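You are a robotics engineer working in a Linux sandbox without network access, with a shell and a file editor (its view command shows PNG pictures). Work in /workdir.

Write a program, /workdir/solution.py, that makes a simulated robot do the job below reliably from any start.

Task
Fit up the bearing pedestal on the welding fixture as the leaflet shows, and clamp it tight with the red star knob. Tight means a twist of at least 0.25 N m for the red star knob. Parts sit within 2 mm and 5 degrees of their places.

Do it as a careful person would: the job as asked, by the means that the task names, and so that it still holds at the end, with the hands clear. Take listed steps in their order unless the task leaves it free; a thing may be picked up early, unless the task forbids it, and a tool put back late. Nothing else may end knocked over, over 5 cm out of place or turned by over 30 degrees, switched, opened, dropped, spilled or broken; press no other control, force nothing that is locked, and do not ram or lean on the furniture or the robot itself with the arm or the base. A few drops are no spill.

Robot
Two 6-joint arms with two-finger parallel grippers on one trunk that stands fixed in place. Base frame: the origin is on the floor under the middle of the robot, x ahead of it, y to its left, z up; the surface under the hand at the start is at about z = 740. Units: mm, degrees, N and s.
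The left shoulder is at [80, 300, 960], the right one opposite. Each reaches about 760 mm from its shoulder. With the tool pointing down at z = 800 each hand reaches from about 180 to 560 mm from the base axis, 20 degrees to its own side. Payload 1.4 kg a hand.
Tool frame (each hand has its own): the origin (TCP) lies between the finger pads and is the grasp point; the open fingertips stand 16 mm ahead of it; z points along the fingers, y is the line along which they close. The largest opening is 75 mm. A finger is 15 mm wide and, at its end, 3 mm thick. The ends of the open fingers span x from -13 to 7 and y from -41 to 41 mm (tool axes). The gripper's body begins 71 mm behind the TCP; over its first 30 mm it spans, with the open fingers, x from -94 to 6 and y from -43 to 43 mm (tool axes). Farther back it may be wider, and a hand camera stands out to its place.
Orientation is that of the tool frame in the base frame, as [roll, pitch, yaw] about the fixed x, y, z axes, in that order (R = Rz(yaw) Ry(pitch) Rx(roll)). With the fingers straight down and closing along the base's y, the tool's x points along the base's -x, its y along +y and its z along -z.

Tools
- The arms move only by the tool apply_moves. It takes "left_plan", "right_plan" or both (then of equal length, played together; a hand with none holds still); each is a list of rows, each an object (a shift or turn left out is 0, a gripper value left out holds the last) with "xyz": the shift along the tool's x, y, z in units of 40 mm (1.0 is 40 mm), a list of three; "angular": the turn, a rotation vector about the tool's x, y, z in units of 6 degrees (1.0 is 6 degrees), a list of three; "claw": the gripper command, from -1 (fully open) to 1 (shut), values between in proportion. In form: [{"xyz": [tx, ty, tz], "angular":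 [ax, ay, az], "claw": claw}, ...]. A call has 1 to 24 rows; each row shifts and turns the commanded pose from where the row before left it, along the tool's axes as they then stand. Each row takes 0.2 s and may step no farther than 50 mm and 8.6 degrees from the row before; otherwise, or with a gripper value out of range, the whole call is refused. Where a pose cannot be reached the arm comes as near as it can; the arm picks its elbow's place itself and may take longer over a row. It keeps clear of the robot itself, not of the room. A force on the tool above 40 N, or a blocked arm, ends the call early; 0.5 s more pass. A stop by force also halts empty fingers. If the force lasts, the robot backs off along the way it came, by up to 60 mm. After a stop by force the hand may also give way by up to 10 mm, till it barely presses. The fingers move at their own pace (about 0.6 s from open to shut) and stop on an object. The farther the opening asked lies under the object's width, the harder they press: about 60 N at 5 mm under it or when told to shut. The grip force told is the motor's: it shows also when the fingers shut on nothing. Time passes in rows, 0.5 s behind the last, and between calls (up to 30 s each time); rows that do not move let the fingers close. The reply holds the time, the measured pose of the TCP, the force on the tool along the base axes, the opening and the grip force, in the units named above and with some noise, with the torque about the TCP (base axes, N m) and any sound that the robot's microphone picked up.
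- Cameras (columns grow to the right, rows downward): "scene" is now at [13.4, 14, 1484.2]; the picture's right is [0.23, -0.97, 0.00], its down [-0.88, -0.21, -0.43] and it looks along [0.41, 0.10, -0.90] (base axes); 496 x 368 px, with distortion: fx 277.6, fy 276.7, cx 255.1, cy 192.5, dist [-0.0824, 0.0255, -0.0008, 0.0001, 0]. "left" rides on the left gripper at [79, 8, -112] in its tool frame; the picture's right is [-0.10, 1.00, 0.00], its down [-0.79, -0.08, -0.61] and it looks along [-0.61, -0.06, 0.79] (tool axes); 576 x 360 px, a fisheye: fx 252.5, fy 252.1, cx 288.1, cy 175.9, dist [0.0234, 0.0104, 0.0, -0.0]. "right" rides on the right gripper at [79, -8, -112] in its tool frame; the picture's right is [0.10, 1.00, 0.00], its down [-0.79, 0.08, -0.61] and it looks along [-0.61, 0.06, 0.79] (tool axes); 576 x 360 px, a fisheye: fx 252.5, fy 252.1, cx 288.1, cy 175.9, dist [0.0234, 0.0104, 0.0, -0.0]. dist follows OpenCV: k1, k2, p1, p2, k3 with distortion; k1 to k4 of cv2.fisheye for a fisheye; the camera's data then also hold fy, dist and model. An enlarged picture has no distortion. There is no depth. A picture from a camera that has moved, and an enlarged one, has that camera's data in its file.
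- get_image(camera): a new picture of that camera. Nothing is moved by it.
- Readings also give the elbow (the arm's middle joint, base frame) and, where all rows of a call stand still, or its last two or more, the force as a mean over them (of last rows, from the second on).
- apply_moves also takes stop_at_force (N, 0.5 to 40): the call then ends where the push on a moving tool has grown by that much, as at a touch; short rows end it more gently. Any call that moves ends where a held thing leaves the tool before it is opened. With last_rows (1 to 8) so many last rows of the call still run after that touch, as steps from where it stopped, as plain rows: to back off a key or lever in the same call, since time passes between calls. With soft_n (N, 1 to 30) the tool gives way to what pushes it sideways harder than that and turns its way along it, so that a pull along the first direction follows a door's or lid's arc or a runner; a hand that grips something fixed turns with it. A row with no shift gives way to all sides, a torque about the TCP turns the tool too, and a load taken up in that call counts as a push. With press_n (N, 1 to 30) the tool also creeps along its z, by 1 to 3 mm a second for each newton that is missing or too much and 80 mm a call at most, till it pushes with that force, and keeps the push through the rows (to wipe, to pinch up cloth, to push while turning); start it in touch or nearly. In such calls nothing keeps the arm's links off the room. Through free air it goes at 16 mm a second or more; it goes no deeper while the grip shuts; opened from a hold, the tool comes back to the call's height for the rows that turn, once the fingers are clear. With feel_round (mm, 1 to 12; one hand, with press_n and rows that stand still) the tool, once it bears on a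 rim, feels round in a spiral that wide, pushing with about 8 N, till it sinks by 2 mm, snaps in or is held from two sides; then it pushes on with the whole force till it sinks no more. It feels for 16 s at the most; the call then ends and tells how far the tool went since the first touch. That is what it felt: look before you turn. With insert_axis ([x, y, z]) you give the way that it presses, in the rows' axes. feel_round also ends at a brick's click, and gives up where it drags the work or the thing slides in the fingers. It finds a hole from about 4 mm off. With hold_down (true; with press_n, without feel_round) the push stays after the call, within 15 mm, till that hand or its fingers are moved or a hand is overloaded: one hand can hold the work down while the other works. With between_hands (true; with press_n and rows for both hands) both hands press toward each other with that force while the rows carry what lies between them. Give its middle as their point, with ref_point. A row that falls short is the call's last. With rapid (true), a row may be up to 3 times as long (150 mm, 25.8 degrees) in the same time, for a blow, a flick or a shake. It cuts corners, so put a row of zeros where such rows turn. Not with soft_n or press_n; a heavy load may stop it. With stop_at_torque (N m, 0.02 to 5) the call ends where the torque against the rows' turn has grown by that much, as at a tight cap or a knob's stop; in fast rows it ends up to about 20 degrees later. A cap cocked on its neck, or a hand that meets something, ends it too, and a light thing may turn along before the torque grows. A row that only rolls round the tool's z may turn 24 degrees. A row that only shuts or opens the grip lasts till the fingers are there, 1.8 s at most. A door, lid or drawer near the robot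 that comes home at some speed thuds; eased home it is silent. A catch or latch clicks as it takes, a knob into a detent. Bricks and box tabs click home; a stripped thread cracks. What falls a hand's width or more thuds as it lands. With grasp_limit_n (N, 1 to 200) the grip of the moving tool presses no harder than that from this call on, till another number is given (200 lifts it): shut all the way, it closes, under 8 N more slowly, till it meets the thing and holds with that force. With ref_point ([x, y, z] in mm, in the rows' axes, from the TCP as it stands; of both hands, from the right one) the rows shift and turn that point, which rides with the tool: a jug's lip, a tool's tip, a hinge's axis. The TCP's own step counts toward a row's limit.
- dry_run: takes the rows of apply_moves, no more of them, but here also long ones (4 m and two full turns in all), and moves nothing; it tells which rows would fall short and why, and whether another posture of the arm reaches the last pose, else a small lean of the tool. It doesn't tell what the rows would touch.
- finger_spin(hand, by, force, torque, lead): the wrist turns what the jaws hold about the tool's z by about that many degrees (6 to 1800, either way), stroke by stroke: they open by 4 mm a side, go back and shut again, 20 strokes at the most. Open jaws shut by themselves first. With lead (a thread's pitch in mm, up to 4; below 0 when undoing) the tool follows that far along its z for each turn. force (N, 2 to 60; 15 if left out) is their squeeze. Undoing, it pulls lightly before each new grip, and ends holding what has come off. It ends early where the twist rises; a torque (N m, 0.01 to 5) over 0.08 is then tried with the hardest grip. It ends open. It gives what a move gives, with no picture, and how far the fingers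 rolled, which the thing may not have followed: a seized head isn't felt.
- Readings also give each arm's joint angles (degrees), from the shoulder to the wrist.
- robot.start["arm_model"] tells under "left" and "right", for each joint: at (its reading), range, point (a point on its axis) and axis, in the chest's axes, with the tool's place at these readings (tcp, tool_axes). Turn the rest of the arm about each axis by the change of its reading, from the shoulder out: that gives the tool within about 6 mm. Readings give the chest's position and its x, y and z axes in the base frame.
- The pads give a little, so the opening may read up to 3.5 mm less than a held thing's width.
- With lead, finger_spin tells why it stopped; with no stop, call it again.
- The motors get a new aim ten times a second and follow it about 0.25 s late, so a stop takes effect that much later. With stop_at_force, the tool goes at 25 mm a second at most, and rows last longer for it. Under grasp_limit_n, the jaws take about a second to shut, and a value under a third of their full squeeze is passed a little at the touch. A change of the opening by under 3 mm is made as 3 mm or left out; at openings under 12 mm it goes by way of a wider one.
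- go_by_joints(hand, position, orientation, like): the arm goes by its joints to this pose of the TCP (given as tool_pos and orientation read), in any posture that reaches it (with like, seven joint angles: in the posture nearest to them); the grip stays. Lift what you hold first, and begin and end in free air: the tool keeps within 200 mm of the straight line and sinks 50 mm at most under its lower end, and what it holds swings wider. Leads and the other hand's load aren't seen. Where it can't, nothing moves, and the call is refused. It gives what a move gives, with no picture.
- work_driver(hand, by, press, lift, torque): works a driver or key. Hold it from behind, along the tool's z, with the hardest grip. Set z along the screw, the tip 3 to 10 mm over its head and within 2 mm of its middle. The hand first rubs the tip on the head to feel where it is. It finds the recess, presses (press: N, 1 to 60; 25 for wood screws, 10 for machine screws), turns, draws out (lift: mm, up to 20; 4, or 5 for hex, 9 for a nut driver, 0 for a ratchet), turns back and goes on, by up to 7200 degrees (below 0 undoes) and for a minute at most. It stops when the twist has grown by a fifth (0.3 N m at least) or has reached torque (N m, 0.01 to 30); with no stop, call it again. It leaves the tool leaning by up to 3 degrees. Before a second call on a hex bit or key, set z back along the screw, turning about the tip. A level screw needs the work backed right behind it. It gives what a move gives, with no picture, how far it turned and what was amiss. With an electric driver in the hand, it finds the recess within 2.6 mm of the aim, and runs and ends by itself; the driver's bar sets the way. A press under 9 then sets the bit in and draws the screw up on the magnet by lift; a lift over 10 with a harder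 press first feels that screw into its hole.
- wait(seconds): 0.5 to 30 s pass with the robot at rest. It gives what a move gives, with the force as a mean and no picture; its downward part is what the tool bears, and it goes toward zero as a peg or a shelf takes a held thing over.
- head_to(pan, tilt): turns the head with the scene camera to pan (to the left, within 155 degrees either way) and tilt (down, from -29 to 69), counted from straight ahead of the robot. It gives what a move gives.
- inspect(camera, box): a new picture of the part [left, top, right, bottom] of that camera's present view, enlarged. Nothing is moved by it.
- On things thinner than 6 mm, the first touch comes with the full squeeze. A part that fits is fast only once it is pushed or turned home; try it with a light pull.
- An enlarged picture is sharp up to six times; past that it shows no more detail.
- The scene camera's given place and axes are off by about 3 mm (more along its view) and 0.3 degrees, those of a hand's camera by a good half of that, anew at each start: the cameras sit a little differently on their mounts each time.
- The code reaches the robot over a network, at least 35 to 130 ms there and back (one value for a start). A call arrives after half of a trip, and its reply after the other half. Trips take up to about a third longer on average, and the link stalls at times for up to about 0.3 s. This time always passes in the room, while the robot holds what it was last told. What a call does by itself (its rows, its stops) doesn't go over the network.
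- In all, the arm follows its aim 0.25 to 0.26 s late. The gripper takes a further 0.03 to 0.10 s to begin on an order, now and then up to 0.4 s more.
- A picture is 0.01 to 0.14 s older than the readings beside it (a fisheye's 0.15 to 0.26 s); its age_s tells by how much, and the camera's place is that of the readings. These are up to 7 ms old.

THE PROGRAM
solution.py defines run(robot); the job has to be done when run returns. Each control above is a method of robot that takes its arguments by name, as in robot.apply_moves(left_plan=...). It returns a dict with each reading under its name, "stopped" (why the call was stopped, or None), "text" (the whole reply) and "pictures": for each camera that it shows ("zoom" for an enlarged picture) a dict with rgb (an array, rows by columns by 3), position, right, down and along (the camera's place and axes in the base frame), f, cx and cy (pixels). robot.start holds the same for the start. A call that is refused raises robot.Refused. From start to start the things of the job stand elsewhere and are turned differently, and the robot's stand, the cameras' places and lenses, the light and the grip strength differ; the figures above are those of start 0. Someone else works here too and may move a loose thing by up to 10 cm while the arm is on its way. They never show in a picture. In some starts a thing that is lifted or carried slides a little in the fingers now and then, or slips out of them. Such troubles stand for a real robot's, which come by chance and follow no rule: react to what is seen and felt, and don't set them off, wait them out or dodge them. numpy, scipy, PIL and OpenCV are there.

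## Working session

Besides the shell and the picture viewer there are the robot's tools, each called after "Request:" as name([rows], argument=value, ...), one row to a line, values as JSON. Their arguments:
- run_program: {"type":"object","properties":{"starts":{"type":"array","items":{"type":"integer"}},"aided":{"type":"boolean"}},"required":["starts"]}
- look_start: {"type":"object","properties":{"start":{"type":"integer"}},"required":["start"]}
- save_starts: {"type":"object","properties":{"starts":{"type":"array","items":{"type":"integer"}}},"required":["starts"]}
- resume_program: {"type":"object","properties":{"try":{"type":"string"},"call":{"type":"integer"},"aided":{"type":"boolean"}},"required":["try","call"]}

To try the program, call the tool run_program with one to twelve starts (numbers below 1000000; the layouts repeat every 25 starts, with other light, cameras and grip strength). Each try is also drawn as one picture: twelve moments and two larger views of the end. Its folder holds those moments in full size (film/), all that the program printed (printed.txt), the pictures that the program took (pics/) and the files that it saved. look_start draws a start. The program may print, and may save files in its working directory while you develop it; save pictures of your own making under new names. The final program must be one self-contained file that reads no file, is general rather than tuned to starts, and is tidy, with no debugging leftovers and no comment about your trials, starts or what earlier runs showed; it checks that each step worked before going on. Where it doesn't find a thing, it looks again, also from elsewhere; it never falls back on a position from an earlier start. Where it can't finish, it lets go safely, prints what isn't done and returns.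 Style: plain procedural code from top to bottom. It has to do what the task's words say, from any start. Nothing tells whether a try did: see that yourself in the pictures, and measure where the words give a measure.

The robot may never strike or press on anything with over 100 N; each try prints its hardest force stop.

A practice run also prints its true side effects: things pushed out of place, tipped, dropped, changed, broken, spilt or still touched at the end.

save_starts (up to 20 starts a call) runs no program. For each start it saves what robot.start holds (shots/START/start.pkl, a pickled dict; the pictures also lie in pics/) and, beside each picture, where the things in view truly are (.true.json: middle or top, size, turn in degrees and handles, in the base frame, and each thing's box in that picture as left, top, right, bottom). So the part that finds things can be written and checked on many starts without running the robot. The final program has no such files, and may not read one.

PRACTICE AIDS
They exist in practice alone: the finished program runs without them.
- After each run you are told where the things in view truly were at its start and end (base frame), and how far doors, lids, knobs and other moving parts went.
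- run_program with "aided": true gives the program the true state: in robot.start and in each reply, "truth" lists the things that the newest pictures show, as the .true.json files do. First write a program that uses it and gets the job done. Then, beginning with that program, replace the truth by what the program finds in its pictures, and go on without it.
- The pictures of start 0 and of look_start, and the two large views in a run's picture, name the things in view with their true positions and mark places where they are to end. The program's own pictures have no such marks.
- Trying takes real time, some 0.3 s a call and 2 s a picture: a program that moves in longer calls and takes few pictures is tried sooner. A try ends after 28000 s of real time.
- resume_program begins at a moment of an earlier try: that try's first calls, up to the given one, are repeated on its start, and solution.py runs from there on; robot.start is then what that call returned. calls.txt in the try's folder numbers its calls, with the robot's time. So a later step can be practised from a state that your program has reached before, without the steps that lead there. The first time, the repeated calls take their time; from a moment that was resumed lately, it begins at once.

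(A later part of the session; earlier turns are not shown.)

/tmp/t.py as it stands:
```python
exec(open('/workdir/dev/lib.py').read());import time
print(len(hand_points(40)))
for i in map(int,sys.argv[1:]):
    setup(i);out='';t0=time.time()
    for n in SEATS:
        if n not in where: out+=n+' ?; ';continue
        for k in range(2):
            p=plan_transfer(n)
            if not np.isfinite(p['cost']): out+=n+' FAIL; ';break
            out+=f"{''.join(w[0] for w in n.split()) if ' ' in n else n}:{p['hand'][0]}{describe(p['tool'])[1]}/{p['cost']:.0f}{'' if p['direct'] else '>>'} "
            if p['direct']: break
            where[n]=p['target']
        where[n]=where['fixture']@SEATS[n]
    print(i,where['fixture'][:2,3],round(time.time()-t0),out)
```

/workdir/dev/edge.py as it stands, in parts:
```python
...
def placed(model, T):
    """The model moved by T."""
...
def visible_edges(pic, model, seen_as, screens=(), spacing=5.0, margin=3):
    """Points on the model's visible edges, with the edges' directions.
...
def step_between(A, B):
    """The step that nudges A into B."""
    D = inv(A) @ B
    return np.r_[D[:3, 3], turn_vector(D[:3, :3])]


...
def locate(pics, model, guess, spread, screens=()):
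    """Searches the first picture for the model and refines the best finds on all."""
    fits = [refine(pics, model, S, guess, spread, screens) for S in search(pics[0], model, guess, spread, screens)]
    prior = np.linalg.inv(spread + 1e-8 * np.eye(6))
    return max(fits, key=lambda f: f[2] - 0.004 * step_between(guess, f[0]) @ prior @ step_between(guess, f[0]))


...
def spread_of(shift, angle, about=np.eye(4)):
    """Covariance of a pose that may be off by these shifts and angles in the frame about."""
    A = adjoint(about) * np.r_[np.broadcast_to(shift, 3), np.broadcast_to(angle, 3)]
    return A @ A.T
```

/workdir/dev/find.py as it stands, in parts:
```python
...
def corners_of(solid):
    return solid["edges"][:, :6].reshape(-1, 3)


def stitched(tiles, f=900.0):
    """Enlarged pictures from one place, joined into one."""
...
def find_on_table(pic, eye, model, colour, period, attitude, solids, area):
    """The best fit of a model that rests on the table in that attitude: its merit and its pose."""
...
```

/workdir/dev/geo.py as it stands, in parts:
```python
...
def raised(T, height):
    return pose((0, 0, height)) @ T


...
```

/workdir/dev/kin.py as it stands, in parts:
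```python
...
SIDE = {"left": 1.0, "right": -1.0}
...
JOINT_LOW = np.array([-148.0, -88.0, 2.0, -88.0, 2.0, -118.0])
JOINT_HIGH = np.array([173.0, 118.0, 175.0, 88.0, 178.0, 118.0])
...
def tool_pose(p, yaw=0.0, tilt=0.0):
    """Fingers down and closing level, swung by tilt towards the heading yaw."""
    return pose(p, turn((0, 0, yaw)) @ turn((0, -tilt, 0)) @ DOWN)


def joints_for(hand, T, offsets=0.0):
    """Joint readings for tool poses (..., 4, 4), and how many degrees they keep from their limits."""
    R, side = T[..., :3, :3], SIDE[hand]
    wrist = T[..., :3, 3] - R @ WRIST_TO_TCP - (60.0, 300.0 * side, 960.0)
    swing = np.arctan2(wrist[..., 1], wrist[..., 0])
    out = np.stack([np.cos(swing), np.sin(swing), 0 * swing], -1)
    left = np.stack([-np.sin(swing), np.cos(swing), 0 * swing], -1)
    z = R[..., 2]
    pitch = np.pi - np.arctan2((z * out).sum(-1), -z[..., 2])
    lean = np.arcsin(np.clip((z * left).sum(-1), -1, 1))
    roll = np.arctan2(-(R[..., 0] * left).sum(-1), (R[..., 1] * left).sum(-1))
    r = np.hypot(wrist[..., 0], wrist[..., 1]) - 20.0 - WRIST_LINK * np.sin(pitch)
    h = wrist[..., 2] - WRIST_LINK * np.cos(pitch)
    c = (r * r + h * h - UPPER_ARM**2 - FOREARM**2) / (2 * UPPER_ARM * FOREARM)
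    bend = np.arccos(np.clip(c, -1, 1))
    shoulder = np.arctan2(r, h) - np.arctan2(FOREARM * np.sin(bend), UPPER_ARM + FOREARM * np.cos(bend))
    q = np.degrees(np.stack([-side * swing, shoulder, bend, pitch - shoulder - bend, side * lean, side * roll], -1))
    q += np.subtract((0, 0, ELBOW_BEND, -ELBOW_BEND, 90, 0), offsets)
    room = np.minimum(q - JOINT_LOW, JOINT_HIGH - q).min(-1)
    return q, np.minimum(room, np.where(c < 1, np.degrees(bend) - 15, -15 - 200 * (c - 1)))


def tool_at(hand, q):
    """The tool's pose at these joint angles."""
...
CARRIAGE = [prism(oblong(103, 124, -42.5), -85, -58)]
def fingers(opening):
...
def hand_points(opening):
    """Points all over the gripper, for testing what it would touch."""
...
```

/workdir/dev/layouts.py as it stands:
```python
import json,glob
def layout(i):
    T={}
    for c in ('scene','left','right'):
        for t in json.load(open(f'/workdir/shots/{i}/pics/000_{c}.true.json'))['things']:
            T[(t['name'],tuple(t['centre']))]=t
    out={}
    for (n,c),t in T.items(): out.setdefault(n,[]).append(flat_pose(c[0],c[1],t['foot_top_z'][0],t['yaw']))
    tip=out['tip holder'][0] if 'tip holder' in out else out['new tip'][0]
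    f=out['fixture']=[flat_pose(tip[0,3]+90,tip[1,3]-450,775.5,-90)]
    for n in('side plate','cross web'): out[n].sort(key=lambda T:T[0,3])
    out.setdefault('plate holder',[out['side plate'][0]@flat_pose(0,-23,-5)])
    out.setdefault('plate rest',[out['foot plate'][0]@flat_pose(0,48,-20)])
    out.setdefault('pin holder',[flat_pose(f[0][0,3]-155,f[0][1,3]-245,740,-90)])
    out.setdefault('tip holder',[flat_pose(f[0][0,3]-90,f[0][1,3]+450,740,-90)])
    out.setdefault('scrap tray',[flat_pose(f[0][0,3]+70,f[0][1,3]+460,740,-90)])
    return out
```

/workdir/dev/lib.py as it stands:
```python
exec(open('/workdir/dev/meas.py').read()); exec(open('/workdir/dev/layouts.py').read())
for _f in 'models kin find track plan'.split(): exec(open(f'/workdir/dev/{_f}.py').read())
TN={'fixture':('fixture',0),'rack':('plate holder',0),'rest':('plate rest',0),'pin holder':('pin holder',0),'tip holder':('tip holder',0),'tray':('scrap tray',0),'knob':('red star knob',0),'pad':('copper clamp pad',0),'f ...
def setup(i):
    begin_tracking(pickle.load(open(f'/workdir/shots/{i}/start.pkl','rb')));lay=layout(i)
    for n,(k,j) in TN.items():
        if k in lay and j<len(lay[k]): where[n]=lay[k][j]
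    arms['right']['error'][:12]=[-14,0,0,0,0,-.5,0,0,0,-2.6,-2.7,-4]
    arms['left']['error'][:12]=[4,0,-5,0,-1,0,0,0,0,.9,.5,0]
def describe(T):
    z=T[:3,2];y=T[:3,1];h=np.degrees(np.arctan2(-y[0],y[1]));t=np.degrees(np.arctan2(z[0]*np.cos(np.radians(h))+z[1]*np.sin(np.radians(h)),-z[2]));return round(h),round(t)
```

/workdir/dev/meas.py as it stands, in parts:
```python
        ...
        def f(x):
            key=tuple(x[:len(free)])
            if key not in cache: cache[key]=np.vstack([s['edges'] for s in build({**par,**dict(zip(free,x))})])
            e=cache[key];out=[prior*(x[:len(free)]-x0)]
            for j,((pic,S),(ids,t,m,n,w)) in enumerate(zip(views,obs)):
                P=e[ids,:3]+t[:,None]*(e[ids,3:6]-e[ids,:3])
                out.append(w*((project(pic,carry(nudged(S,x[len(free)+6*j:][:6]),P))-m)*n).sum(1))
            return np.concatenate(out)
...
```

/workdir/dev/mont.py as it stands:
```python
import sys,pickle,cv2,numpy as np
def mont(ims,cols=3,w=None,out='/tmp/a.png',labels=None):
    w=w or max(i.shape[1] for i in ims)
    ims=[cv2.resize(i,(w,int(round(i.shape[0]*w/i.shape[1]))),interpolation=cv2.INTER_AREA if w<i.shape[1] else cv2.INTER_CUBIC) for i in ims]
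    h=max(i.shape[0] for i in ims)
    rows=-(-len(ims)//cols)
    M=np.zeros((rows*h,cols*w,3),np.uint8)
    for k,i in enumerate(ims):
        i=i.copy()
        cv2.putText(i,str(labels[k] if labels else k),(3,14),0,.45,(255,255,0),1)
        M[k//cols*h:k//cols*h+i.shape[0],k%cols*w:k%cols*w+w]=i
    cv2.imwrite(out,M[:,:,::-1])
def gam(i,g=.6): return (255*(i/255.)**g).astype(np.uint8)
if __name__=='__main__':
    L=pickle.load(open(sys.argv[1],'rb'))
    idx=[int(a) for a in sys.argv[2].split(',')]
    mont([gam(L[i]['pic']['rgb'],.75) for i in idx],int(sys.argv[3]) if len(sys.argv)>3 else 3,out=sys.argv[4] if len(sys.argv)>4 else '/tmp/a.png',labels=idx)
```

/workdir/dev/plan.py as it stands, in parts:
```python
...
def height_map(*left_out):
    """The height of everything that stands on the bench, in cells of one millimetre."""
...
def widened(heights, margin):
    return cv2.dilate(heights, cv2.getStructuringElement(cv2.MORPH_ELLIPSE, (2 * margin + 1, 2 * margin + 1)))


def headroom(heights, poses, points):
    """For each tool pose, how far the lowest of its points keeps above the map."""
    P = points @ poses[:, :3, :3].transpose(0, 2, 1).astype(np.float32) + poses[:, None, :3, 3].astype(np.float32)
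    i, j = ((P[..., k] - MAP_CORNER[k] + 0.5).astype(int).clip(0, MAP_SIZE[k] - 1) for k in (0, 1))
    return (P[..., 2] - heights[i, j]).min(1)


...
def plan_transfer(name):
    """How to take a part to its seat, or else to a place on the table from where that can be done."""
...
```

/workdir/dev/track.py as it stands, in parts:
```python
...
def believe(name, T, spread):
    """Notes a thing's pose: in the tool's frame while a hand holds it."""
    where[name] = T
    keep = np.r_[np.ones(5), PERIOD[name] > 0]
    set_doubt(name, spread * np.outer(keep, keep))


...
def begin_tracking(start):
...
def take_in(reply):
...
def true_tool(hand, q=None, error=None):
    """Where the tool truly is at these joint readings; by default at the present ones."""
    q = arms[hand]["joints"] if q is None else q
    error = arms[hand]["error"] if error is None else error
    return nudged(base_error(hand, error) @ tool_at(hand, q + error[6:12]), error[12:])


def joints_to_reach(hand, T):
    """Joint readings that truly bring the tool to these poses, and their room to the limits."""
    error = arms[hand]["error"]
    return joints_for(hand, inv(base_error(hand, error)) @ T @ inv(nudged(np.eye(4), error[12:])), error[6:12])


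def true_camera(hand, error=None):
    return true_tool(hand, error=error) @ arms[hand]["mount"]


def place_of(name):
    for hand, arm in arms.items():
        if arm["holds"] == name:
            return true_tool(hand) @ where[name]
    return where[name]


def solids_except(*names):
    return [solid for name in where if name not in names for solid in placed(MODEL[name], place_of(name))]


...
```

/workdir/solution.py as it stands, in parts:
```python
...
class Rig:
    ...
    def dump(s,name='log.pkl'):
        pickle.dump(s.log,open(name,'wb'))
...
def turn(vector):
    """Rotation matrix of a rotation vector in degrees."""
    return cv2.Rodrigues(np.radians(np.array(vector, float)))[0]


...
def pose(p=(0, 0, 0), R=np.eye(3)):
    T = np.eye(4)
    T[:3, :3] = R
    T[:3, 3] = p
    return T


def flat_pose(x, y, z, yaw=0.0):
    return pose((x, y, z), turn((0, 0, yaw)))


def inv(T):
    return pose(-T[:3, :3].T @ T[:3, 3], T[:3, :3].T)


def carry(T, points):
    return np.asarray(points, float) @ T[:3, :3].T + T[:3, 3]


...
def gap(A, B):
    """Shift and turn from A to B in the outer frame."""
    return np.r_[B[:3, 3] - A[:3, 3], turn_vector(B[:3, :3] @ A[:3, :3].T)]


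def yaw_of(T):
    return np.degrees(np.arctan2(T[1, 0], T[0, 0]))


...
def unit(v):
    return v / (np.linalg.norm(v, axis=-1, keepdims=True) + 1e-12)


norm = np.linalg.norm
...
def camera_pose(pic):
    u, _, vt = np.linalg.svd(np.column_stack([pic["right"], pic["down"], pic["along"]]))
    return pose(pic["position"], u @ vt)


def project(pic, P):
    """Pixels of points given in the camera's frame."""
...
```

```bash
cd /workdir; export OMP_NUM_THREADS=1
sed -i 's/bend = np.arccos(np.clip(c, -1, 1))/bend = np.arccos(np.clip(c, -1, 0.985))/; s/np.minimum(room, np.where(c < 1, np.degrees(bend) - 15, -15 - 200 \* (c - 1)))/np.minimum(room, np.degrees(bend) - 13 - 200 * np.maximum(c - 0.985, 0))/' dev/kin.py
cat > dev/move.py <<'E'
# ---------------------------------------------------------------- moving and looking

STILL = [{}, {}]


def play(robot, hand, rows, **options):
    """Plays rows and lets the arm come to rest. Tells why it stopped early, or None."""
    rows = rows + STILL
    for k in range(0, len(rows), 24):
        reply = robot.apply_moves(**{hand + "_plan": rows[k:k + 24]}, **options)
        take_in(reply)
        if reply["stopped"]:
            return reply["stopped"]
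    return None


def rows_through(poses):
    steps = [step_between(A, B) for A, B in zip(poses, poses[1:])]
    return [{"xyz": (s[:3] / 40).tolist(), "angular": (s[3:] / 6).tolist()} for s in steps]


def rows_to(hand, goal, pace=20.0, gain=1.0):
    """Rows that take the tool straight to its goal, at so many millimetres a row."""
    A = tool_at(hand, arms[hand]["joints"])
    d = gain * gap(A, tool_at(hand, joints_to_reach(hand, goal)[0]))
    n = int(max(norm(d[:3]) / pace, norm(d[3:]) / 5)) + 1
    return rows_through([pose(A[:3, 3] + d[:3] * k / n, turn(d[3:] * k / n) @ A[:3, :3]) for k in range(n + 1)])


def set_opening(robot, hand, opening, **options):
    return play(robot, hand, [{"claw": float(1 - opening / 37.5)}], **options)


def joints_between(hand, qa, qb):
    """Joint readings from qa to qb, close enough together to make rows of."""
    for n in range(1, 200):
        way = np.linspace(qa, qb, n + 1)
        if np.abs(qb - qa).max() / n < 8:
            tools = [tool_at(hand, q) for q in way]
            steps = np.array([step_between(A, B) for A, B in zip(tools, tools[1:])])
            if norm(steps[:, :3], axis=1).max() < 32 and norm(steps[:, 3:], axis=1).max() < 7:
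                return list(way[1:])


def travel(robot, hand, goal):
    """Goes up, across at a height that clears everything, and down to the goal."""
    arm, start = arms[hand], true_tool(hand)
    heights, points = widened(height_map(), 10), hand_points(round(arm["opening"]))
    if arm["holds"]:
        e = np.vstack([solid["edges"] for solid in placed(MODEL[arm["holds"]], where[arm["holds"]])])
        points = np.vstack([points, e[:, :3], (e[:, :3] + e[:, 3:6]) / 2])
    for level in np.arange(min(start[2, 3], goal[2, 3]), 1060, 15):
        up, over = (np.clip(joints_to_reach(hand, raised(T, max(level - T[2, 3], 0)))[0], JOINT_LOW + 2, JOINT_HIGH - 2)
                    for T in (start, goal))
        crossing = [up] + joints_between(hand, up, over)
        if headroom(heights, np.array([true_tool(hand, q) for q in crossing]), points).min() > 14:
            break
    way = ([arm["joints"]] + joints_between(hand, arm["joints"], up) + crossing[1:]
           + joints_between(hand, over, joints_to_reach(hand, goal)[0]))
    arm["parked"] = False
    if play(robot, hand, rows_through([tool_at(hand, q) for q in way])):
        raise Setback(f"the {hand} arm was stopped on its way")


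def park(robot, hand):
    if not arms[hand]["parked"]:
        travel(robot, hand, tool_pose((90, 640 * SIDE[hand], 1000), 85 * SIDE[hand], 10))
        arms[hand]["parked"] = True


def close_up(robot, camera, lens, eye, points):
    """An enlarged picture of these points."""
    uv = project(lens, carry(inv(eye), points))
    size = np.array(lens["rgb"].shape[1::-1]) - 1.0
    middle, half = (uv.min(0) + uv.max(0)) / 2, np.maximum(np.ptp(uv, axis=0) / 2, 45)
    middle = middle.clip(45, size - 45)
    box = np.r_[np.maximum(middle - half, 0), np.minimum(middle + half, size)]
    return robot.inspect(camera=camera, box=box.round().tolist())["pictures"]["zoom"]


def outline_of(name, T, margin):
    P = carry(T, np.vstack([corners_of(solid) for solid in MODEL[name]]))
    return np.vstack([P + d for d in margin * np.vstack([np.eye(3), -np.eye(3)])])


def look(robot, hand, names=(), focus=None):
    """Takes pictures with a hand's camera and fits the large things in view, then the named ones."""
    arm = arms[hand]
    pics = [robot.get_image(camera=hand)["pictures"][hand]]
    for name in ("fixture", "rack", "foot plate"):
        P = carry(inv(true_camera(hand)), place_of(name)[:3, 3])
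        if name not in names and name != arm["holds"] and norm(P) < 450 and P[2] > 0.5 * norm(P):
            observe(hand, name, pics)
    if focus is not None:
        pics.insert(0, close_up(robot, hand, arm["lens"], true_camera(hand), focus))
    return {name: observe(hand, name, pics) for name in names}


def calibrate(robot, hand):
    """Finds the camera's mount from the fingers, and the arm's errors from views of the fixture."""
    arm = arms[hand]
    set_opening(robot, hand, 60)
    shoulder = np.array([60, 300 * SIDE[hand], 950])
    toward = (where["fixture"][:3, 3] - shoulder) * (1, 1, 0)
    heading = np.degrees(np.arctan2(toward[1], toward[0]))
    for k, (back, swing, tilt) in enumerate(((170, 0, 15), (110, -40, 30), (110, 40, 0))):
        spot = shoulder + unit(toward) * min(norm(toward) - back, 420 + 2 * tilt)
        travel(robot, hand, tool_pose(spot, heading + swing, tilt))
        if k == 0:
            tips = carry(true_tool(hand), [(0, -50, 25), (0, 50, 25), (0, -50, -25), (0, 50, -25)])
            pic = close_up(robot, hand, arm["lens"], true_camera(hand), tips)
            seen_as, _, share = locate([pic], fingers(arm["opening"])[:5] + fingers(arm["opening"])[6:11], inv(arm["mount"]),
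                                       spread_of(2.2, 0.12, arm["mount"]), placed(CARRIAGE, inv(arm["mount"])))
            if share > 0.4:
                arm["mount"] = inv(seen_as)
        look(robot, hand)
E
cat > dev/job.py <<'E'
# ---------------------------------------------------------------- the job

AREA = ((200, 720), (-660, 560))


class Setback(Exception):
    """A step did not work out."""


def survey(robot):
    """A sharp picture of the whole work area from the head, and the camera's pose."""
    for hand in SIDE:
        park(robot, hand)
    take_in(robot.head_to(pan=0, tilt=58))
    lens = robot.get_image(camera="scene")["pictures"]["scene"]
    eye = camera_pose(lens)
    tiles = [close_up(robot, "scene", lens, eye, [(x + a, y + b, TABLE) for a in (-155, 155) for b in (-225, 225)])
             for x in (330, 590) for y in (360, -50, -460)]
    return stitched(tiles), eye


def find_everything(robot):
    pic, eye = survey(robot)
    for name in ("fixture", "rack", "rest", "pin holder", "tip holder", "tray", "knob", "pad", "first pin", "second pin", "boss"):
        held = HOMES.get(name, {})
        model = MODEL[name] + [solid for part, T in held.items() for solid in placed(MODEL[part], T)]
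        level = 35.5 if name == "fixture" else 0.0
        merit, T = find_on_table(pic, eye, model, COLOUR[name], PERIOD[name], pose((0, 0, level)), solids_except(), AREA)
        if merit > 0.72:
            yaw = (yaw_of(T) + 180) % 180 - 180 if name == "fixture" else yaw_of(T)
            T = flat_pose(T[0, 3], T[1, 3], TABLE + level, yaw)
            believe(name, T, spread_of((3, 3, 0.4), (0.1, 0.1, 1.5)) * (name != "fixture"))
            for part, home in held.items():
                believe(part, T @ home, spread_of((3, 3, 0.4), (2.5 if name == "rack" else 0.1, 0.1, 1.5)))


def pick(robot, name, plan):
    hand = plan["hand"]
    park(robot, "left" if hand == "right" else "right")
    set_opening(robot, hand, plan["opening"])
    grip = plan["take"] @ plan["tool"]
    travel(robot, hand, raised(where[name] @ grip, LIFT))
    above = np.vstack([corners_of(solid) for solid in MODEL[name]])[:, 2].max() - plan["tips"] + 6
    for height in (above, above, 0):
        if look(robot, hand, [name], outline_of(name, where[name], 10))[name] < 0.5:
            raise Setback(f"the {name} is not where it was")
        stopped = play(robot, hand, rows_to(hand, raised(where[name] @ grip, height), 10))
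    for _ in range(3):
        if norm(gap(true_tool(hand), where[name] @ grip)[:3]) > 1.0:
            play(robot, hand, rows_to(hand, where[name] @ grip))
    set_opening(robot, hand, 0)
    if abs(arms[hand]["opening"] - plan["width"] + 1) > 3.5:
        raise Setback(f"the fingers missed the {name}")
    held = inv(true_tool(hand)) @ where[name]
    arms[hand]["holds"] = name
    believe(name, held, spread_of(1.5, (1.5, 3, 1.5), inv(held)))
    play(robot, hand, rows_to(hand, raised(true_tool(hand), LIFT), 8))
    return look(robot, hand, [name], outline_of(name, place_of(name), 10))[name]


def tool_for(name, T):
    """The tool's pose that brings the held part to T, or, if it is round, at least onto T's axis."""
    if not PERIOD[name]:
        T = T @ flat_pose(0, 0, 0, 0)
    return T @ inv(where[name])


def hover(robot, hand, name, target, height, tries=4, tolerance=0.4):
    for _ in range(tries):
        look(robot, hand, ["fixture", name], np.vstack([outline_of(name, T, 12) for T in (place_of(name), raised(target, height - 5))]))
        miss = gap(place_of(name), raised(target, height))
        if norm(miss[:2]) < tolerance and abs(miss[2]) < 1.5 and norm(miss[3:]) < 1.0:
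            break
        play(robot, hand, rows_to(hand, tool_for(name, raised(target, height)), 10))
E
cat > dev/dbg.py <<'E'

# ================= development only
import pickle, time
np.set_printoptions(precision=2, suppress=True, linewidth=200)
D = dict(n=0, log=[], t=0, calls=0, verbose=1, shots=[])
def describe(T):
    z=T[:3,2];y=T[:3,1];h=np.degrees(np.arctan2(-y[0],y[1]));t=np.degrees(np.arctan2(z[0]*np.cos(np.radians(h))+z[1]*np.sin(np.radians(h)),-z[2]));return round(h),round(t)
def say(*a): print(f"[{D['calls']}]", *a)
class Spy:
    def __init__(s, robot): s.r = robot; s.start = robot.start; s.Refused = robot.Refused
    def __getattr__(s, k):
        def call(**kw):
            r = getattr(s.r, k)(**kw); D['calls'] += k != 'dry_run'; D['last'] = r
            if r.get('stopped'): say('STOP', r['stopped'])
            if k not in ('get_image', 'inspect', 'dry_run'):
                D['moved'] = r
                for w in ('thud', 'click', 'crack', 'sound', 'heard'):
                    if w in r['text']: say('SOUND', [l for l in r['text'].split('\n') if w in l]); break
            return r
        return call
_observe = observe
def observe(hand, name, pics, *a, **k):
    before = inv(true_camera(hand)) @ place_of(name)
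    share = _observe(hand, name, pics, *a, **k)
    eye = true_camera(hand); S = inv(eye) @ place_of(name)
    if D['verbose'] > 1 or (D['verbose'] and len(pics) > 1): say('  see', hand, name, round(share, 2), step_between(before, S))
    pic = pics[0]
    if 'dbg' not in pic:
        pic['dbg'] = (255 * (pic['rgb'] / 255.) ** .7).astype(np.uint8); D['n'] += 1; pic['no'] = D['calls']
    scr = placed(solids_except(name), inv(eye)) + placed(fingers(arms[hand]['opening']) + CARRIAGE, inv(arms[hand]['mount']))
    for u in project(pic, carry(S, visible_edges(pic, MODEL[name], S, scr, 4.0)[0])):
        pic['dbg'][int(round(u[1])), int(round(u[0]))] = (0, 255, 0) if share > .5 else (255, 0, 0)
    if len(pics) > 1: cv2.imwrite(f"v{pic['no']:04d}.jpg", pic['dbg'][::-1, ::-1, ::-1], [1, 92])
    return share
def checkpoint(tag, extra=None):
    pickle.dump((arms, where, doubt, D['calls'], extra), open(f'cp_{tag}.pkl', 'wb')); say('CHECKPOINT', tag)
def restore(path):
    a, w, d, D['calls'], extra = pickle.load(open(path, 'rb')); arms.update(a); where.update(w); doubt[:] = d
    return extra
E
cat > build.sh <<'E'
#!/bin/bash
cd /workdir/dev; for f in head geo edge models kin track find plan move job; do cat $f.py; echo; echo; done | cat -s > /tmp/sol.py
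python3 - <<'P'
import re
s=''.join(open(f'/workdir/dev/{f}.py').read().rstrip()+'\n\n\n' for f in 'head geo edge models kin track find plan move job'.split()).strip()+'\n'
open('/workdir/solution.py','w').write(s)
P
if [ -n "$1" ]; then cat dbg.py "$1" >> /workdir/solution.py; fi
python3 -c "import ast;ast.parse(open('/workdir/solution.py').read())"
E
chmod +x build.sh; echo '"""Fits up the bearing pedestal on the welding fixture and clamps it with the star knob."""' > dev/head.py
cat > /tmp/exp.py <<'E'
def run(robot):
    robot=Spy(robot); D['verbose']=2
    begin_tracking(robot.start)
    find_everything(robot)
    for h in SIDE:
        m=arms[h]['mount']; calibrate(robot,h); say(h,arms[h]['error'],gap(m,arms[h]['mount'])); park(robot,h)
    D['verbose']=1
    checkpoint('cal')
    name='first pin'; plan=plan_transfer(name); h=plan['hand']; say(h,describe(plan['tool']),plan['cost'])
    pick(robot,name,plan); say('opening',arms[h]['opening'],'held',gap(inv(plan['take']@plan['tool']),where[name]))
    target=plan['target']@inv(plan['take'])
    travel(robot,h,tool_for(name,raised(target,ENTRY[name]+15)))
    hover(robot,h,name,target,ENTRY[name]+3)
    say(gap(place_of(name),target))
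    checkpoint('hover',(name,h,target,plan))
E
./build.sh /tmp/exp.py
```

```text
(no output)
```

Request:
run_program(starts=[0])

```text
start 0: the program ran to its end; ended at 101 s after 62 calls; force stops 0; side effects: wf pin1 is still touched; picture: runs/011_start0/film.png
truly, at the start (base frame, mm): locating pin middle [285.0, 225.0, 762.0], turned -144.0 degrees; locating pin middle [634.0, -228.0, 762.0], turned 142.0 degrees; foot plate middle [440.0, 299.0, 763.0], turned -116.0 degrees; top plate middle [526.0, 257.0, 763.0], turned -116.0 degrees; side plate middle [489.0, -224.0, 774.0], turned -86.0 degrees; cross web middle [397.0, -230.0, 769.0], turned -86.0 degrees; side plate middle [535.0, -221.0, 774.0], turned -86.0 degrees; cross web middle [443.0, -227.0, 769.0], turned -86.0 degrees; turned boss middle [304.0, 439.0, 751.0], turned -27.0 degrees; copper clamp pad middle [323.0, 367.0, 745.0], turned 9.0 degrees; red star knob middle [323.0, -31.0, 753.0], turned -131.0 degrees; plate rest middle [483.0, 278.0, 750.0], turned -116.0 degrees; plate holder middle [466.0, -225.0, 749.0], turned -86.0 degrees; pin holder middle [315.0, -205.0, 751.0], turned -90.0 degrees; new tip middle [380.0, 490.0, 767.0], turned -90.0 degrees; tip holder middle [380.0, 490.0, 747.0], turned -90.0 degrees
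truly, at the end (base frame, mm): locating pin middle [285.0, 225.0, 762.0], turned -144.0 degrees; locating pin middle [470.0, 88.0, 798.0], turned 92.0 degrees; foot plate middle [440.0, 299.0, 763.0], turned -116.0 degrees; top plate middle [526.0, 257.0, 763.0], turned -116.0 degrees; side plate middle [489.0, -224.0, 774.0], turned -86.0 degrees; cross web middle [397.0, -230.0, 769.0], turned -86.0 degrees; side plate middle [535.0, -221.0, 774.0], turned -86.0 degrees; cross web middle [443.0, -227.0, 769.0], turned -86.0 degrees; turned boss middle [304.0, 439.0, 751.0], turned -27.0 degrees; copper clamp pad middle [323.0, 367.0, 745.0], turned 9.0 degrees; red star knob middle [323.0, -31.0, 753.0], turned -131.0 degrees; plate rest middle [483.0, 278.0, 750.0], turned -116.0 degrees; pedestal leaflet middle [730.0, 118.0, 873.0], turned -80.0 degrees; plate holder middle [466.0, -225.0, 749.0], turned -86.0 degrees; gas nozzle middle [380.0, 640.0, 856.0], turned -90.0 degrees; pin holder middle [315.0, -205.0, 751.0], turned -90.0 degrees
[15]   see left fixture 0.88 [ 5.57  4.63  3.73  0.22 -1.05  0.36]
[15]   see left foot plate 0.85 [-1.45  0.6  -0.61  0.06 -0.08  0.02]
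[17]   see left fixture 0.93 [ 0.54  0.51 -0.15  0.14 -0.09 -0.08]
[19]   see left fixture 0.93 [-0.04 -1.64 -1.46 -0.21 -0.03 -0.18]
[19]   see left foot plate 0.95 [-0.02 -0.29  0.57 -0.05  0.07  0.08]
[19] left [ 0.72  0.57  0.02  0.22 -0.25 -0.17  0.13 -0.19  0.38  0.69  0.56  0.02 -0.35 -0.02 -0.18  0.06 -0.1  -0.03] [ 1.99  0.8   0.01  0.01 -0.03 -0.09]
[26]   see right fixture 0.94 [ 22.65   8.66 -11.88  -1.43  -1.84  -3.7 ]
[26]   see right rack 0.94 [ 1.84  0.75  2.1  -0.06 -0.28 -0.38]
[28]   see right fixture 0.89 [-4.73  0.95  3.64  0.24  0.4  -0.03]
[28]   see right rack 0.94 [ 0.29 -1.69  0.66 -0.02 -0.08 -0.06]
[30]   see right fixture 0.85 [ 2.18 -2.79 -0.55 -0.2  -0.18  0.22]
[30] right [-14.5    1.49   0.59  -0.18  -0.48  -0.49  -0.39  -0.32   0.86  -3.04  -2.43  -4.23  -0.56  -0.38   0.11   0.08  -0.08   0.09] [ 2.53  0.19 -1.55  0.03 -0.03 -0.05]
[32] CHECKPOINT cal
[32] right (0, 45) 3.617506907109642
[37]   see right first pin 0.73 [ 2.95  0.35  1.33  0.2  -0.47  0.17]
[40]   see right first pin 0.76 [-0.76  2.23  0.34  0.06 -0.1   0.01]
[43]   see right first pin 0.75 [ 0.4   0.27  0.64  0.   -0.04  0.01]
[49]   see right first pin 0.73 [ 0.62  1.06 -0.19  0.3  -0.2  -0.  ]
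[49] opening 22.6 held [-0.27  0.17 -0.55  0.07 -0.09  0.08]
[52]   see right fixture 0.63 [-1.8   0.7   4.35  0.41  0.69 -0.26]
[52]   see right first pin 0.72 [ 0.06  0.02 -0.03  0.03 -0.03  0.  ]
[55]   see right fixture 0.72 [-0.16 -0.55  0.02 -0.03 -0.06  0.06]
[55]   see right first pin 0.71 [-0.01  0.01 -0.   -0.    0.02  0.  ]
[58]   see right fixture 0.7 [-0.27 -0.35  0.08  0.02 -0.01  0.05]
[58]   see right first pin 0.69 [ 0.    0.01 -0.    0.    0.01 -0.  ]
[61]   see right fixture 0.7 [-0.32 -0.34 -0.08 -0.01 -0.04  0.05]
[61]   see right first pin 0.7 [ 0.01  0.01  0.    0.01 -0.01 -0.  ]
[62] [ -0.22   1.58 -17.85   0.29   0.08   0.24]
[62] CHECKPOINT hover
```

```bash
cd /workdir; cat > dev/vm.py <<'E'
import sys,glob,cv2
sys.path.insert(0,'/workdir/dev')
from mont import mont
d=sys.argv[1];fs=sorted(glob.glob(f'/workdir/runs/{d}*/v*.jpg'))
if len(sys.argv)>2:
    want=[int(a) for a in sys.argv[2].split(',')]
    fs=[min(fs,key=lambda f:abs(int(f[-8:-4])-w)) for w in want]
mont([cv2.imread(f)[:,:,::-1] for f in fs],min(len(fs),int(sys.argv[3]) if len(sys.argv)>3 else 3),w=int(sys.argv[4]) if len(sys.argv)>4 else None,labels=[f[-8:-4] for f in fs])
E
python3 dev/vm.py 011 37,43,49,52,58,61; tail -5 runs/011_start0/calls.txt | cut -c1-200
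```

```text
58 98.0 s inspect
59 99.5 s apply_moves
60 99.5 s get_image
61 99.6 s inspect
62 101.0 s apply_moves
```

View /tmp/a.png

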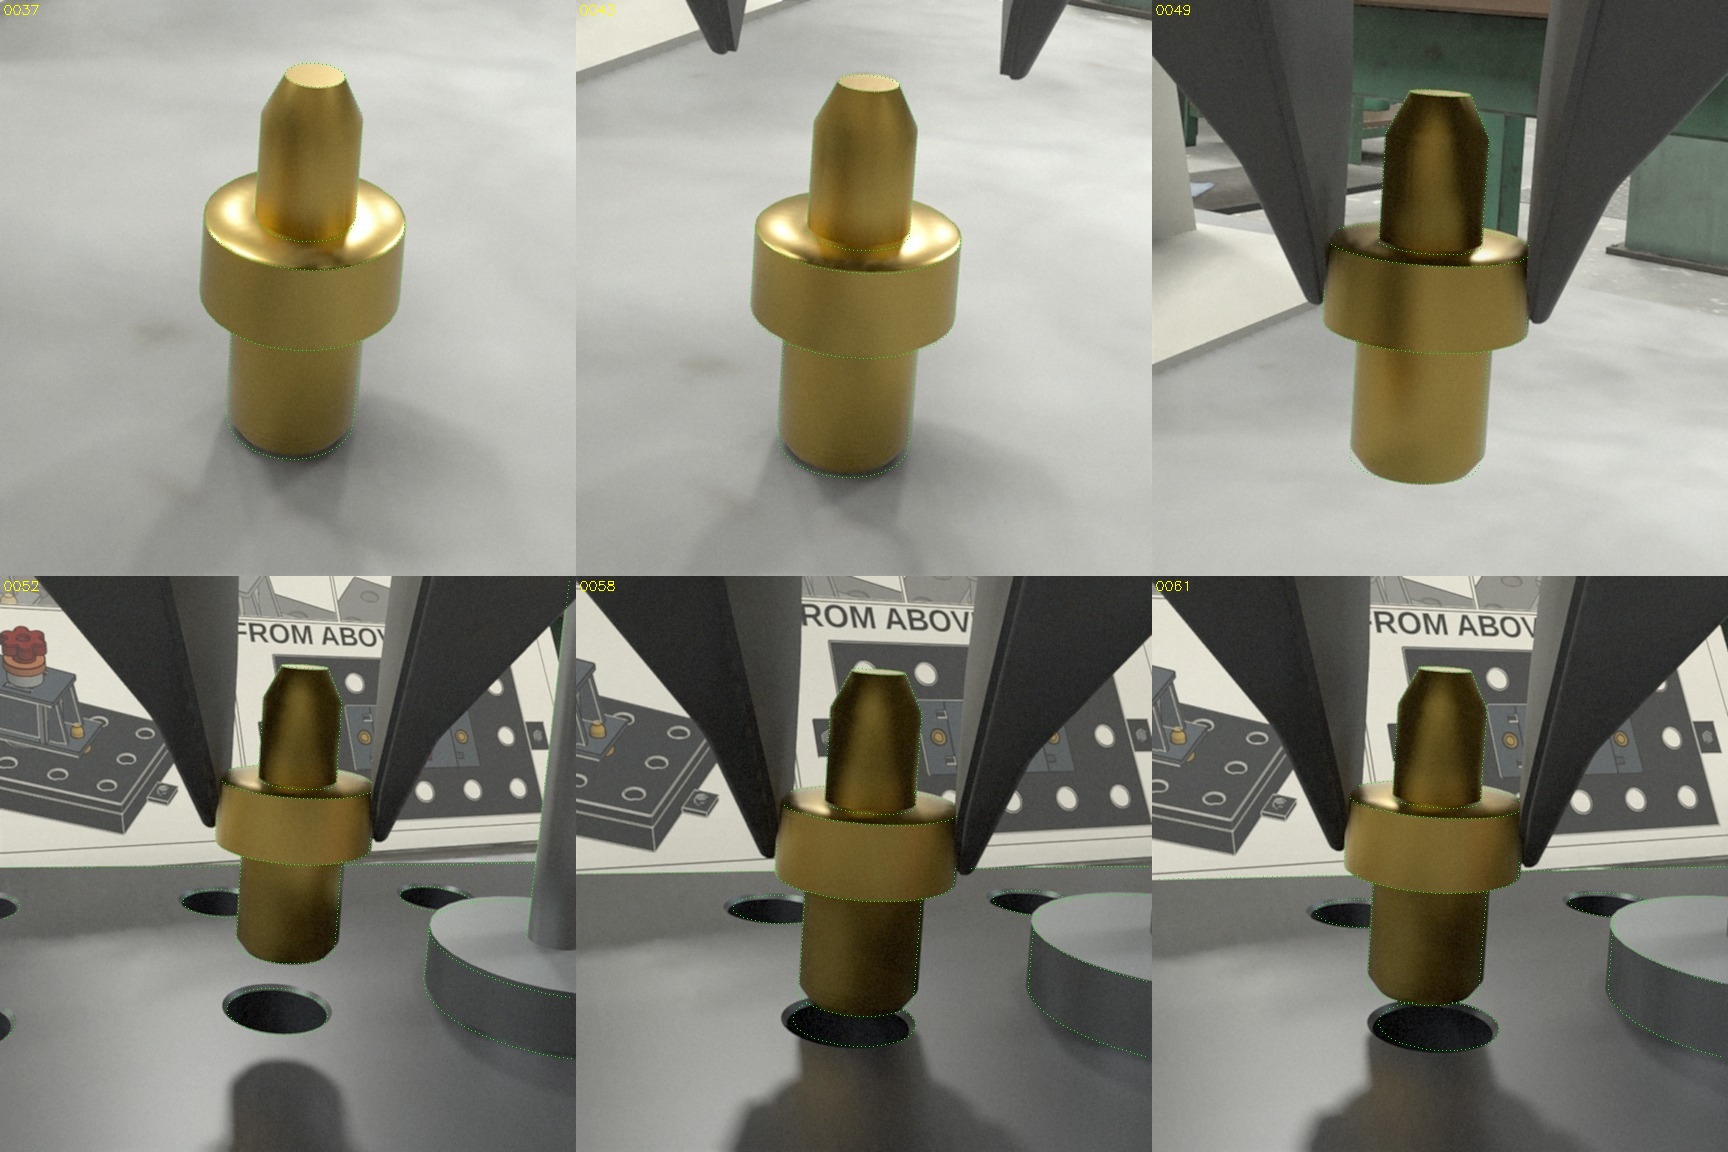

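```bash
cd /workdir; cat > /tmp/exp.py <<'E'
def run(robot):
    robot=Spy(robot); D['verbose']=0
    name,h,target,plan=restore('/workdir/runs/011_start0/cp_hover.pkl')
    a=arms[h]
    miss=lambda: gap(target,place_of(name))
    def to(dx,dy,z,gain=1.,pace=10,**o):
        return play(robot,h,rows_to(h,tool_for(name,pose((dx,dy,z))@target),pace,gain),**o)
    for gain in (1,.5):
        for k in range(7):
            to(0,0,22,gain); say(gain,miss(),a['force'])
    say('plain descents')
    for k in range(3):
        to(0,0,20); m=miss(); to(0,0,0,pace=3,stop_at_force=15); say(m[:3],'->',miss(),a['force']); to(0,0,21)
    say('stiffness off hole')
    to(0,-14,20)
    down=lambda: true_tool(h)[2,:3]*-1
    for k in range(8):
        play(robot,h,[{'xyz':(down()*1.5/40).tolist()}]); say(miss(),a['force'])
    to(0,-14,28); say(miss(),a['force'])
    say('feel')
    for d in ((0,0),(2,0),(0,2.5),(-3,-1)):
        to(*d,19);to(*d,19); m=miss(); t0=D['moved']['t']
        r=robot.apply_moves(**{h+'_plan':[{}]*4},press_n=8,feel_round=4,insert_axis=down().tolist()); take_in(r)
        say(m[:3],'->',miss(),a['force'],round(r['t']-t0,1),r['text'][:330].replace('\n','|'))
        to(0,0,21)
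    D['verbose']=1
    look(robot,h,['fixture',name],outline_of(name,place_of(name),15))
E
./build.sh /tmp/exp.py
```

```text
(no output)
```

Request:
resume_program(try="011_start0", call=62)

```text
start 0: the program ran to its end; ended at 218 s after 51 calls; force stops 0; side effects: wf pin1 is still touched; picture: runs/012_start0/film.png
truly, at the start (base frame, mm): locating pin middle [285.0, 225.0, 762.0], turned -144.0 degrees; locating pin middle [634.0, -228.0, 762.0], turned 142.0 degrees; foot plate middle [440.0, 299.0, 763.0], turned -116.0 degrees; top plate middle [526.0, 257.0, 763.0], turned -116.0 degrees; side plate middle [489.0, -224.0, 774.0], turned -86.0 degrees; cross web middle [397.0, -230.0, 769.0], turned -86.0 degrees; side plate middle [535.0, -221.0, 774.0], turned -86.0 degrees; cross web middle [443.0, -227.0, 769.0], turned -86.0 degrees; turned boss middle [304.0, 439.0, 751.0], turned -27.0 degrees; copper clamp pad middle [323.0, 367.0, 745.0], turned 9.0 degrees; red star knob middle [323.0, -31.0, 753.0], turned -131.0 degrees; plate rest middle [483.0, 278.0, 750.0], turned -116.0 degrees; plate holder middle [466.0, -225.0, 749.0], turned -86.0 degrees; pin holder middle [315.0, -205.0, 751.0], turned -90.0 degrees; new tip middle [380.0, 490.0, 767.0], turned -90.0 degrees; tip holder middle [380.0, 490.0, 747.0], turned -90.0 degrees
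truly, at the end (base frame, mm): locating pin middle [285.0, 225.0, 762.0], turned -144.0 degrees; locating pin middle [469.0, 93.0, 798.0], turned 94.0 degrees; foot plate middle [440.0, 299.0, 763.0], turned -116.0 degrees; top plate middle [526.0, 257.0, 763.0], turned -116.0 degrees; side plate middle [489.0, -224.0, 774.0], turned -86.0 degrees; cross web middle [397.0, -230.0, 769.0], turned -86.0 degrees; side plate middle [535.0, -221.0, 774.0], turned -86.0 degrees; cross web middle [443.0, -227.0, 769.0], turned -86.0 degrees; turned boss middle [304.0, 439.0, 751.0], turned -27.0 degrees; copper clamp pad middle [323.0, 367.0, 745.0], turned 9.0 degrees; red star knob middle [323.0, -31.0, 753.0], turned -131.0 degrees; plate rest middle [483.0, 278.0, 750.0], turned -116.0 degrees; pedestal leaflet middle [730.0, 118.0, 873.0], turned -80.0 degrees; gas nozzle middle [380.0, 640.0, 856.0], turned -90.0 degrees; plate holder middle [466.0, -225.0, 749.0], turned -86.0 degrees; pin holder middle [315.0, -205.0, 751.0], turned -90.0 degrees
  3.46  0.24 -0.23] [ 3.61  2.62 -5.24]
[88] [ 1.5  -0.96 13.97  3.46  0.24 -0.23] [ 6.23  7.15 -4.04]
[89] [ 1.53 -1.09 13.7   3.58  0.18 -0.28] [ 8.32 10.42 -1.55]
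[90] [ 1.56 -1.05 13.44  3.65  0.14 -0.21] [ 5.93  6.96 -0.65]
[91] [ 1.13 -0.9  12.72  3.58  0.17 -0.18] [-0.15 -2.61 -1.33]
[92] [ 1.25 -0.96 12.74  3.65  0.14 -0.21] [5.71 6.75 0.96]
[93] [ 1.57 -1.04 12.06  3.71  0.11 -0.24] [6.13 8.   2.03]
[94] [ 1.72 -1.19 11.57  3.67  0.02 -0.24] [4.9  6.53 3.18]
[95] [-11.51 -23.41  18.9   -2.48   3.46   1.18] [ 0.47  0.46 -1.91]
[95] feel
[98] [ 0.17 -1.5  18.08] -> [ 3.27 -2.45  3.43 -1.45 -2.99 -0.46] [-4.49  0.73  8.84] 18.1 t: 164.7|left_tool_pos: [87.0, 642.2, 1002.1]|left_orientation: [-179.8, 10.7, -94.1]|left_ft_force: [0.9, -0.5, -0.8]|left_mean force: [0.03, 0.06, 0.12]|left_torque: [-0.03, -0.02, 0.04]|left_opening: 60.1|left_gripper_force: 0.1|left_joint angles: [-85.7, 15.8, 0.0, 80.6, 72.9, 89.8, 0.2]|left_elbow: [67.1, 391.0, 1214.1]|rig
[102] STOP stopped in row 4 (right hand): it sank and bears again, or is held from two sides; the commanded pose is now the measured one
[102] [-3.   -0.54 19.05] -> [ 2.2  -1.04  1.44 -0.81 -0.72  0.28] [-2.01 -1.19  4.41] 3.6 t: 172.2|left_tool_pos: [87.0, 642.2, 1002.1]|left_orientation: [-179.8, 10.7, -94.1]|left_ft_force: [0.0, -0.2, -0.3]|left_mean force: [0.16, 0.28, 0.18]|left_torque: [0.03, 0.02, 0.0]|left_opening: 60.1|left_gripper_force: 0.1|left_joint angles: [-85.7, 15.8, 0.0, 80.6, 72.9, 89.8, 0.3]|left_elbow: [67.1, 391.0, 1214.1]|right_
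[106] [-1.36 -0.46 17.4 ] -> [ 2.99 -2.04  0.18 -1.61  0.38  0.05] [-5.35 -0.76  8.89] 18.7 t: 194.6|left_tool_pos: [87.0, 642.2, 1002.0]|left_orientation: [-179.8, 10.7, -94.1]|left_ft_force: [0.6, -0.5, 1.0]|left_mean force: [0.03, -0.14, -0.02]|left_torque: [-0.01, 0.0, -0.02]|left_opening: 60.1|left_gripper_force: 0.0|left_joint angles: [-85.7, 15.8, 0.0, 80.6, 72.9, 89.8, 0.3]|left_elbow: [67.1, 391.0, 1214.1]|rig
[110] [-5.1  -0.03 19.85] -> [-0.71 -3.31 15.32 -0.08 -4.68 -1.08] [-0.88  0.04  8.76] 17.7 t: 216.4|left_tool_pos: [87.0, 642.2, 1002.0]|left_orientation: [-179.8, 10.7, -94.1]|left_ft_force: [0.1, 0.1, -0.4]|left_mean force: [0.05, -0.06, -0.02]|left_torque: [-0.01, -0.02, 0.0]|left_opening: 60.1|left_gripper_force: 0.1|left_joint angles: [-85.7, 15.8, 0.0, 80.6, 72.9, 89.8, 0.3]|left_elbow: [67.1, 391.0, 1214.1]|rig
[113]   see right fixture 0.74 [-0.07 -1.03  0.03 -0.14 -0.03  0.17]
[113]   see right first pin 0.23 [0. 0. 0. 0. 0. 0.]
```

```bash
cd /workdir; cut -c1-150 runs/012_start0/printed.txt | head -30; python3 dev/vm.py 012
```

```text
[63] 1 [-0.4  -1.05 21.09 -0.41 -0.04 -0.08] [-0.58 -1.11 -0.38]
[64] 1 [ 1.34  0.93 23.3   0.15 -0.52  0.06] [ 3.52  5.17 -1.49]
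[65] 1 [ 0.65 -0.37 22.5  -0.02 -0.23  0.07] [2.04 2.92 0.03]
[66] 1 [ 0.32 -0.45 23.53 -0.06 -0.    0.14] [-5.45 -8.37 -0.5 ]
[67] 1 [-0.31 -0.3  22.24 -0.12  0.02  0.16] [-2.93 -4.99  0.27]
[68] 1 [-0.31 -0.3  22.07 -0.12  0.02  0.16] [1.17 1.94 0.23]
[69] 1 [ 0.77  0.46 22.81  0.14  0.24 -0.08] [ -6.17 -10.42  -0.29]
[70] 0.5 [-1.54 -0.45 20.66 -0.2   0.5  -0.02] [1.31 1.64 0.08]
[71] 0.5 [-1.61  0.06 20.6  -0.    0.42 -0.1 ] [1.26 1.42 0.13]
[72] 0.5 [-1.72 -0.28 20.23 -0.06  0.44 -0.07] [-0.44 -0.96 -0.55]
[73] 0.5 [-0.14  1.46 22.32  0.28  0.18 -0.14] [-4.52 -7.24 -0.39]
[74] 0.5 [-1.43 -0.88 20.4  -0.05  0.44 -0.17] [2.78 5.3  0.05]
[75] 0.5 [-1.26 -1.46 19.19  0.04  0.28 -0.23] [ 5.67  9.5  -0.59]
[76] 0.5 [-0.46 -0.91 20.17 -0.13  0.22  0.25] [-0.89 -1.05 -2.5 ]
[76] plain descents
[78] [-0.1   0.8  21.73] -> [ 0.07  1.3   3.85  0.12 -0.1   0.1 ] [-0.53 -0.5   1.78]
[81] [ 0.68 -0.12 22.36] -> [ 7.03 -3.23 16.19 -1.02 -2.85 -0.82] [-0.44  5.03  9.7 ]
[84] [-3.84  3.08 17.4 ] -> [ 3.69 -1.53  9.31 -0.84 -1.55 -0.1 ] [-2.57 -2.73  9.95]
[85] stiffness off hole
[87] [ 1.4  -0.85 13.96  3.46  0.24 -0.23] [ 3.61  2.62 -5.24]
[88] [ 1.5  -0.96 13.97  3.46  0.24 -0.23] [ 6.23  7.15 -4.04]
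[89] [ 1.53 -1.09 13.7   3.58  0.18 -0.28] [ 8.32 10.42 -1.55]
[90] [ 1.56 -1.05 13.44  3.65  0.14 -0.21] [ 5.93  6.96 -0.65]
[91] [ 1.13 -0.9  12.72  3.58  0.17 -0.18] [-0.15 -2.61 -1.33]
[92] [ 1.25 -0.96 12.74  3.65  0.14 -0.21] [5.71 6.75 0.96]
[93] [ 1.57 -1.04 12.06  3.71  0.11 -0.24] [6.13 8.   2.03]
[94] [ 1.72 -1.19 11.57  3.67  0.02 -0.24] [4.9  6.53 3.18]
[95] [-11.51 -23.41  18.9   -2.48   3.46   1.18] [ 0.47  0.46 -1.91]
[95] feel
[98] [ 0.17 -1.5  18.08] -> [ 3.27 -2.45  3.43 -1.45 -2.99 -0.46] [-4.49  0.73  8.84] 18.1 t: 164.7|left_tool_pos: [87.0, 642.2, 1002.1]|left_orientat
```

View /tmp/a.png

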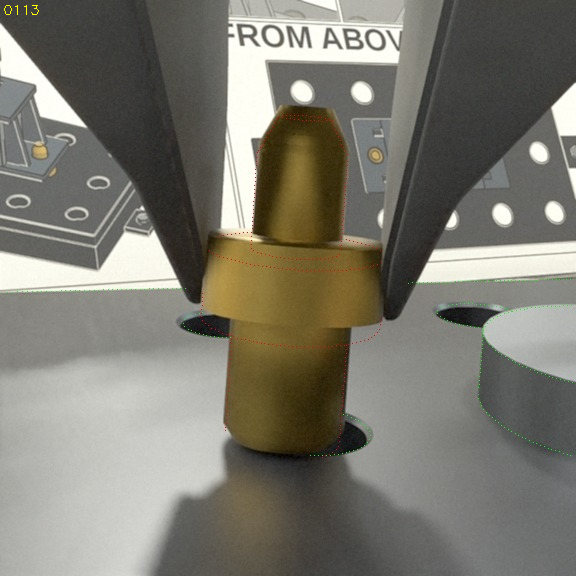

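```bash
cd /workdir; cat > /tmp/exp.py <<'E'
def run(robot):
    robot=Spy(robot); D['verbose']=0
    restore('/workdir/runs/011_start0/cp_cal.pkl')
    out=[]
    for h,head in(('left',-30),('right',40)):
        a=arms[h]; F=where['fixture']
        T=tool_pose(carry(F,(0,0,75)),head,25)
        set_opening(robot,h,40); travel(robot,h,raised(T,60)); look(robot,h,['fixture'])
        play(robot,h,rows_to(h,T)); play(robot,h,rows_to(h,T)); set_opening(robot,h,0)
        q0=a['joints'].copy(); qc=q0.copy()
        for j,d in enumerate((1.5,1.5,2,3,4,4)):
            for s in (1,-1,0):
                q=q0+np.eye(6)[j]*d*s
                play(robot,h,rows_through([tool_at(h,x) for x in np.linspace(qc,q,5)])+[{}]); qc=q
                r=D['moved']; out.append((h,q,a['joints'].copy(),np.r_[a['force'],r[h+'_torque']]))
        set_opening(robot,h,40); play(robot,h,rows_to(h,raised(T,70))); park(robot,h)
    pickle.dump(out,open('k.pkl','wb'))
E
./build.sh /tmp/exp.py
```

```text
(no output)
```

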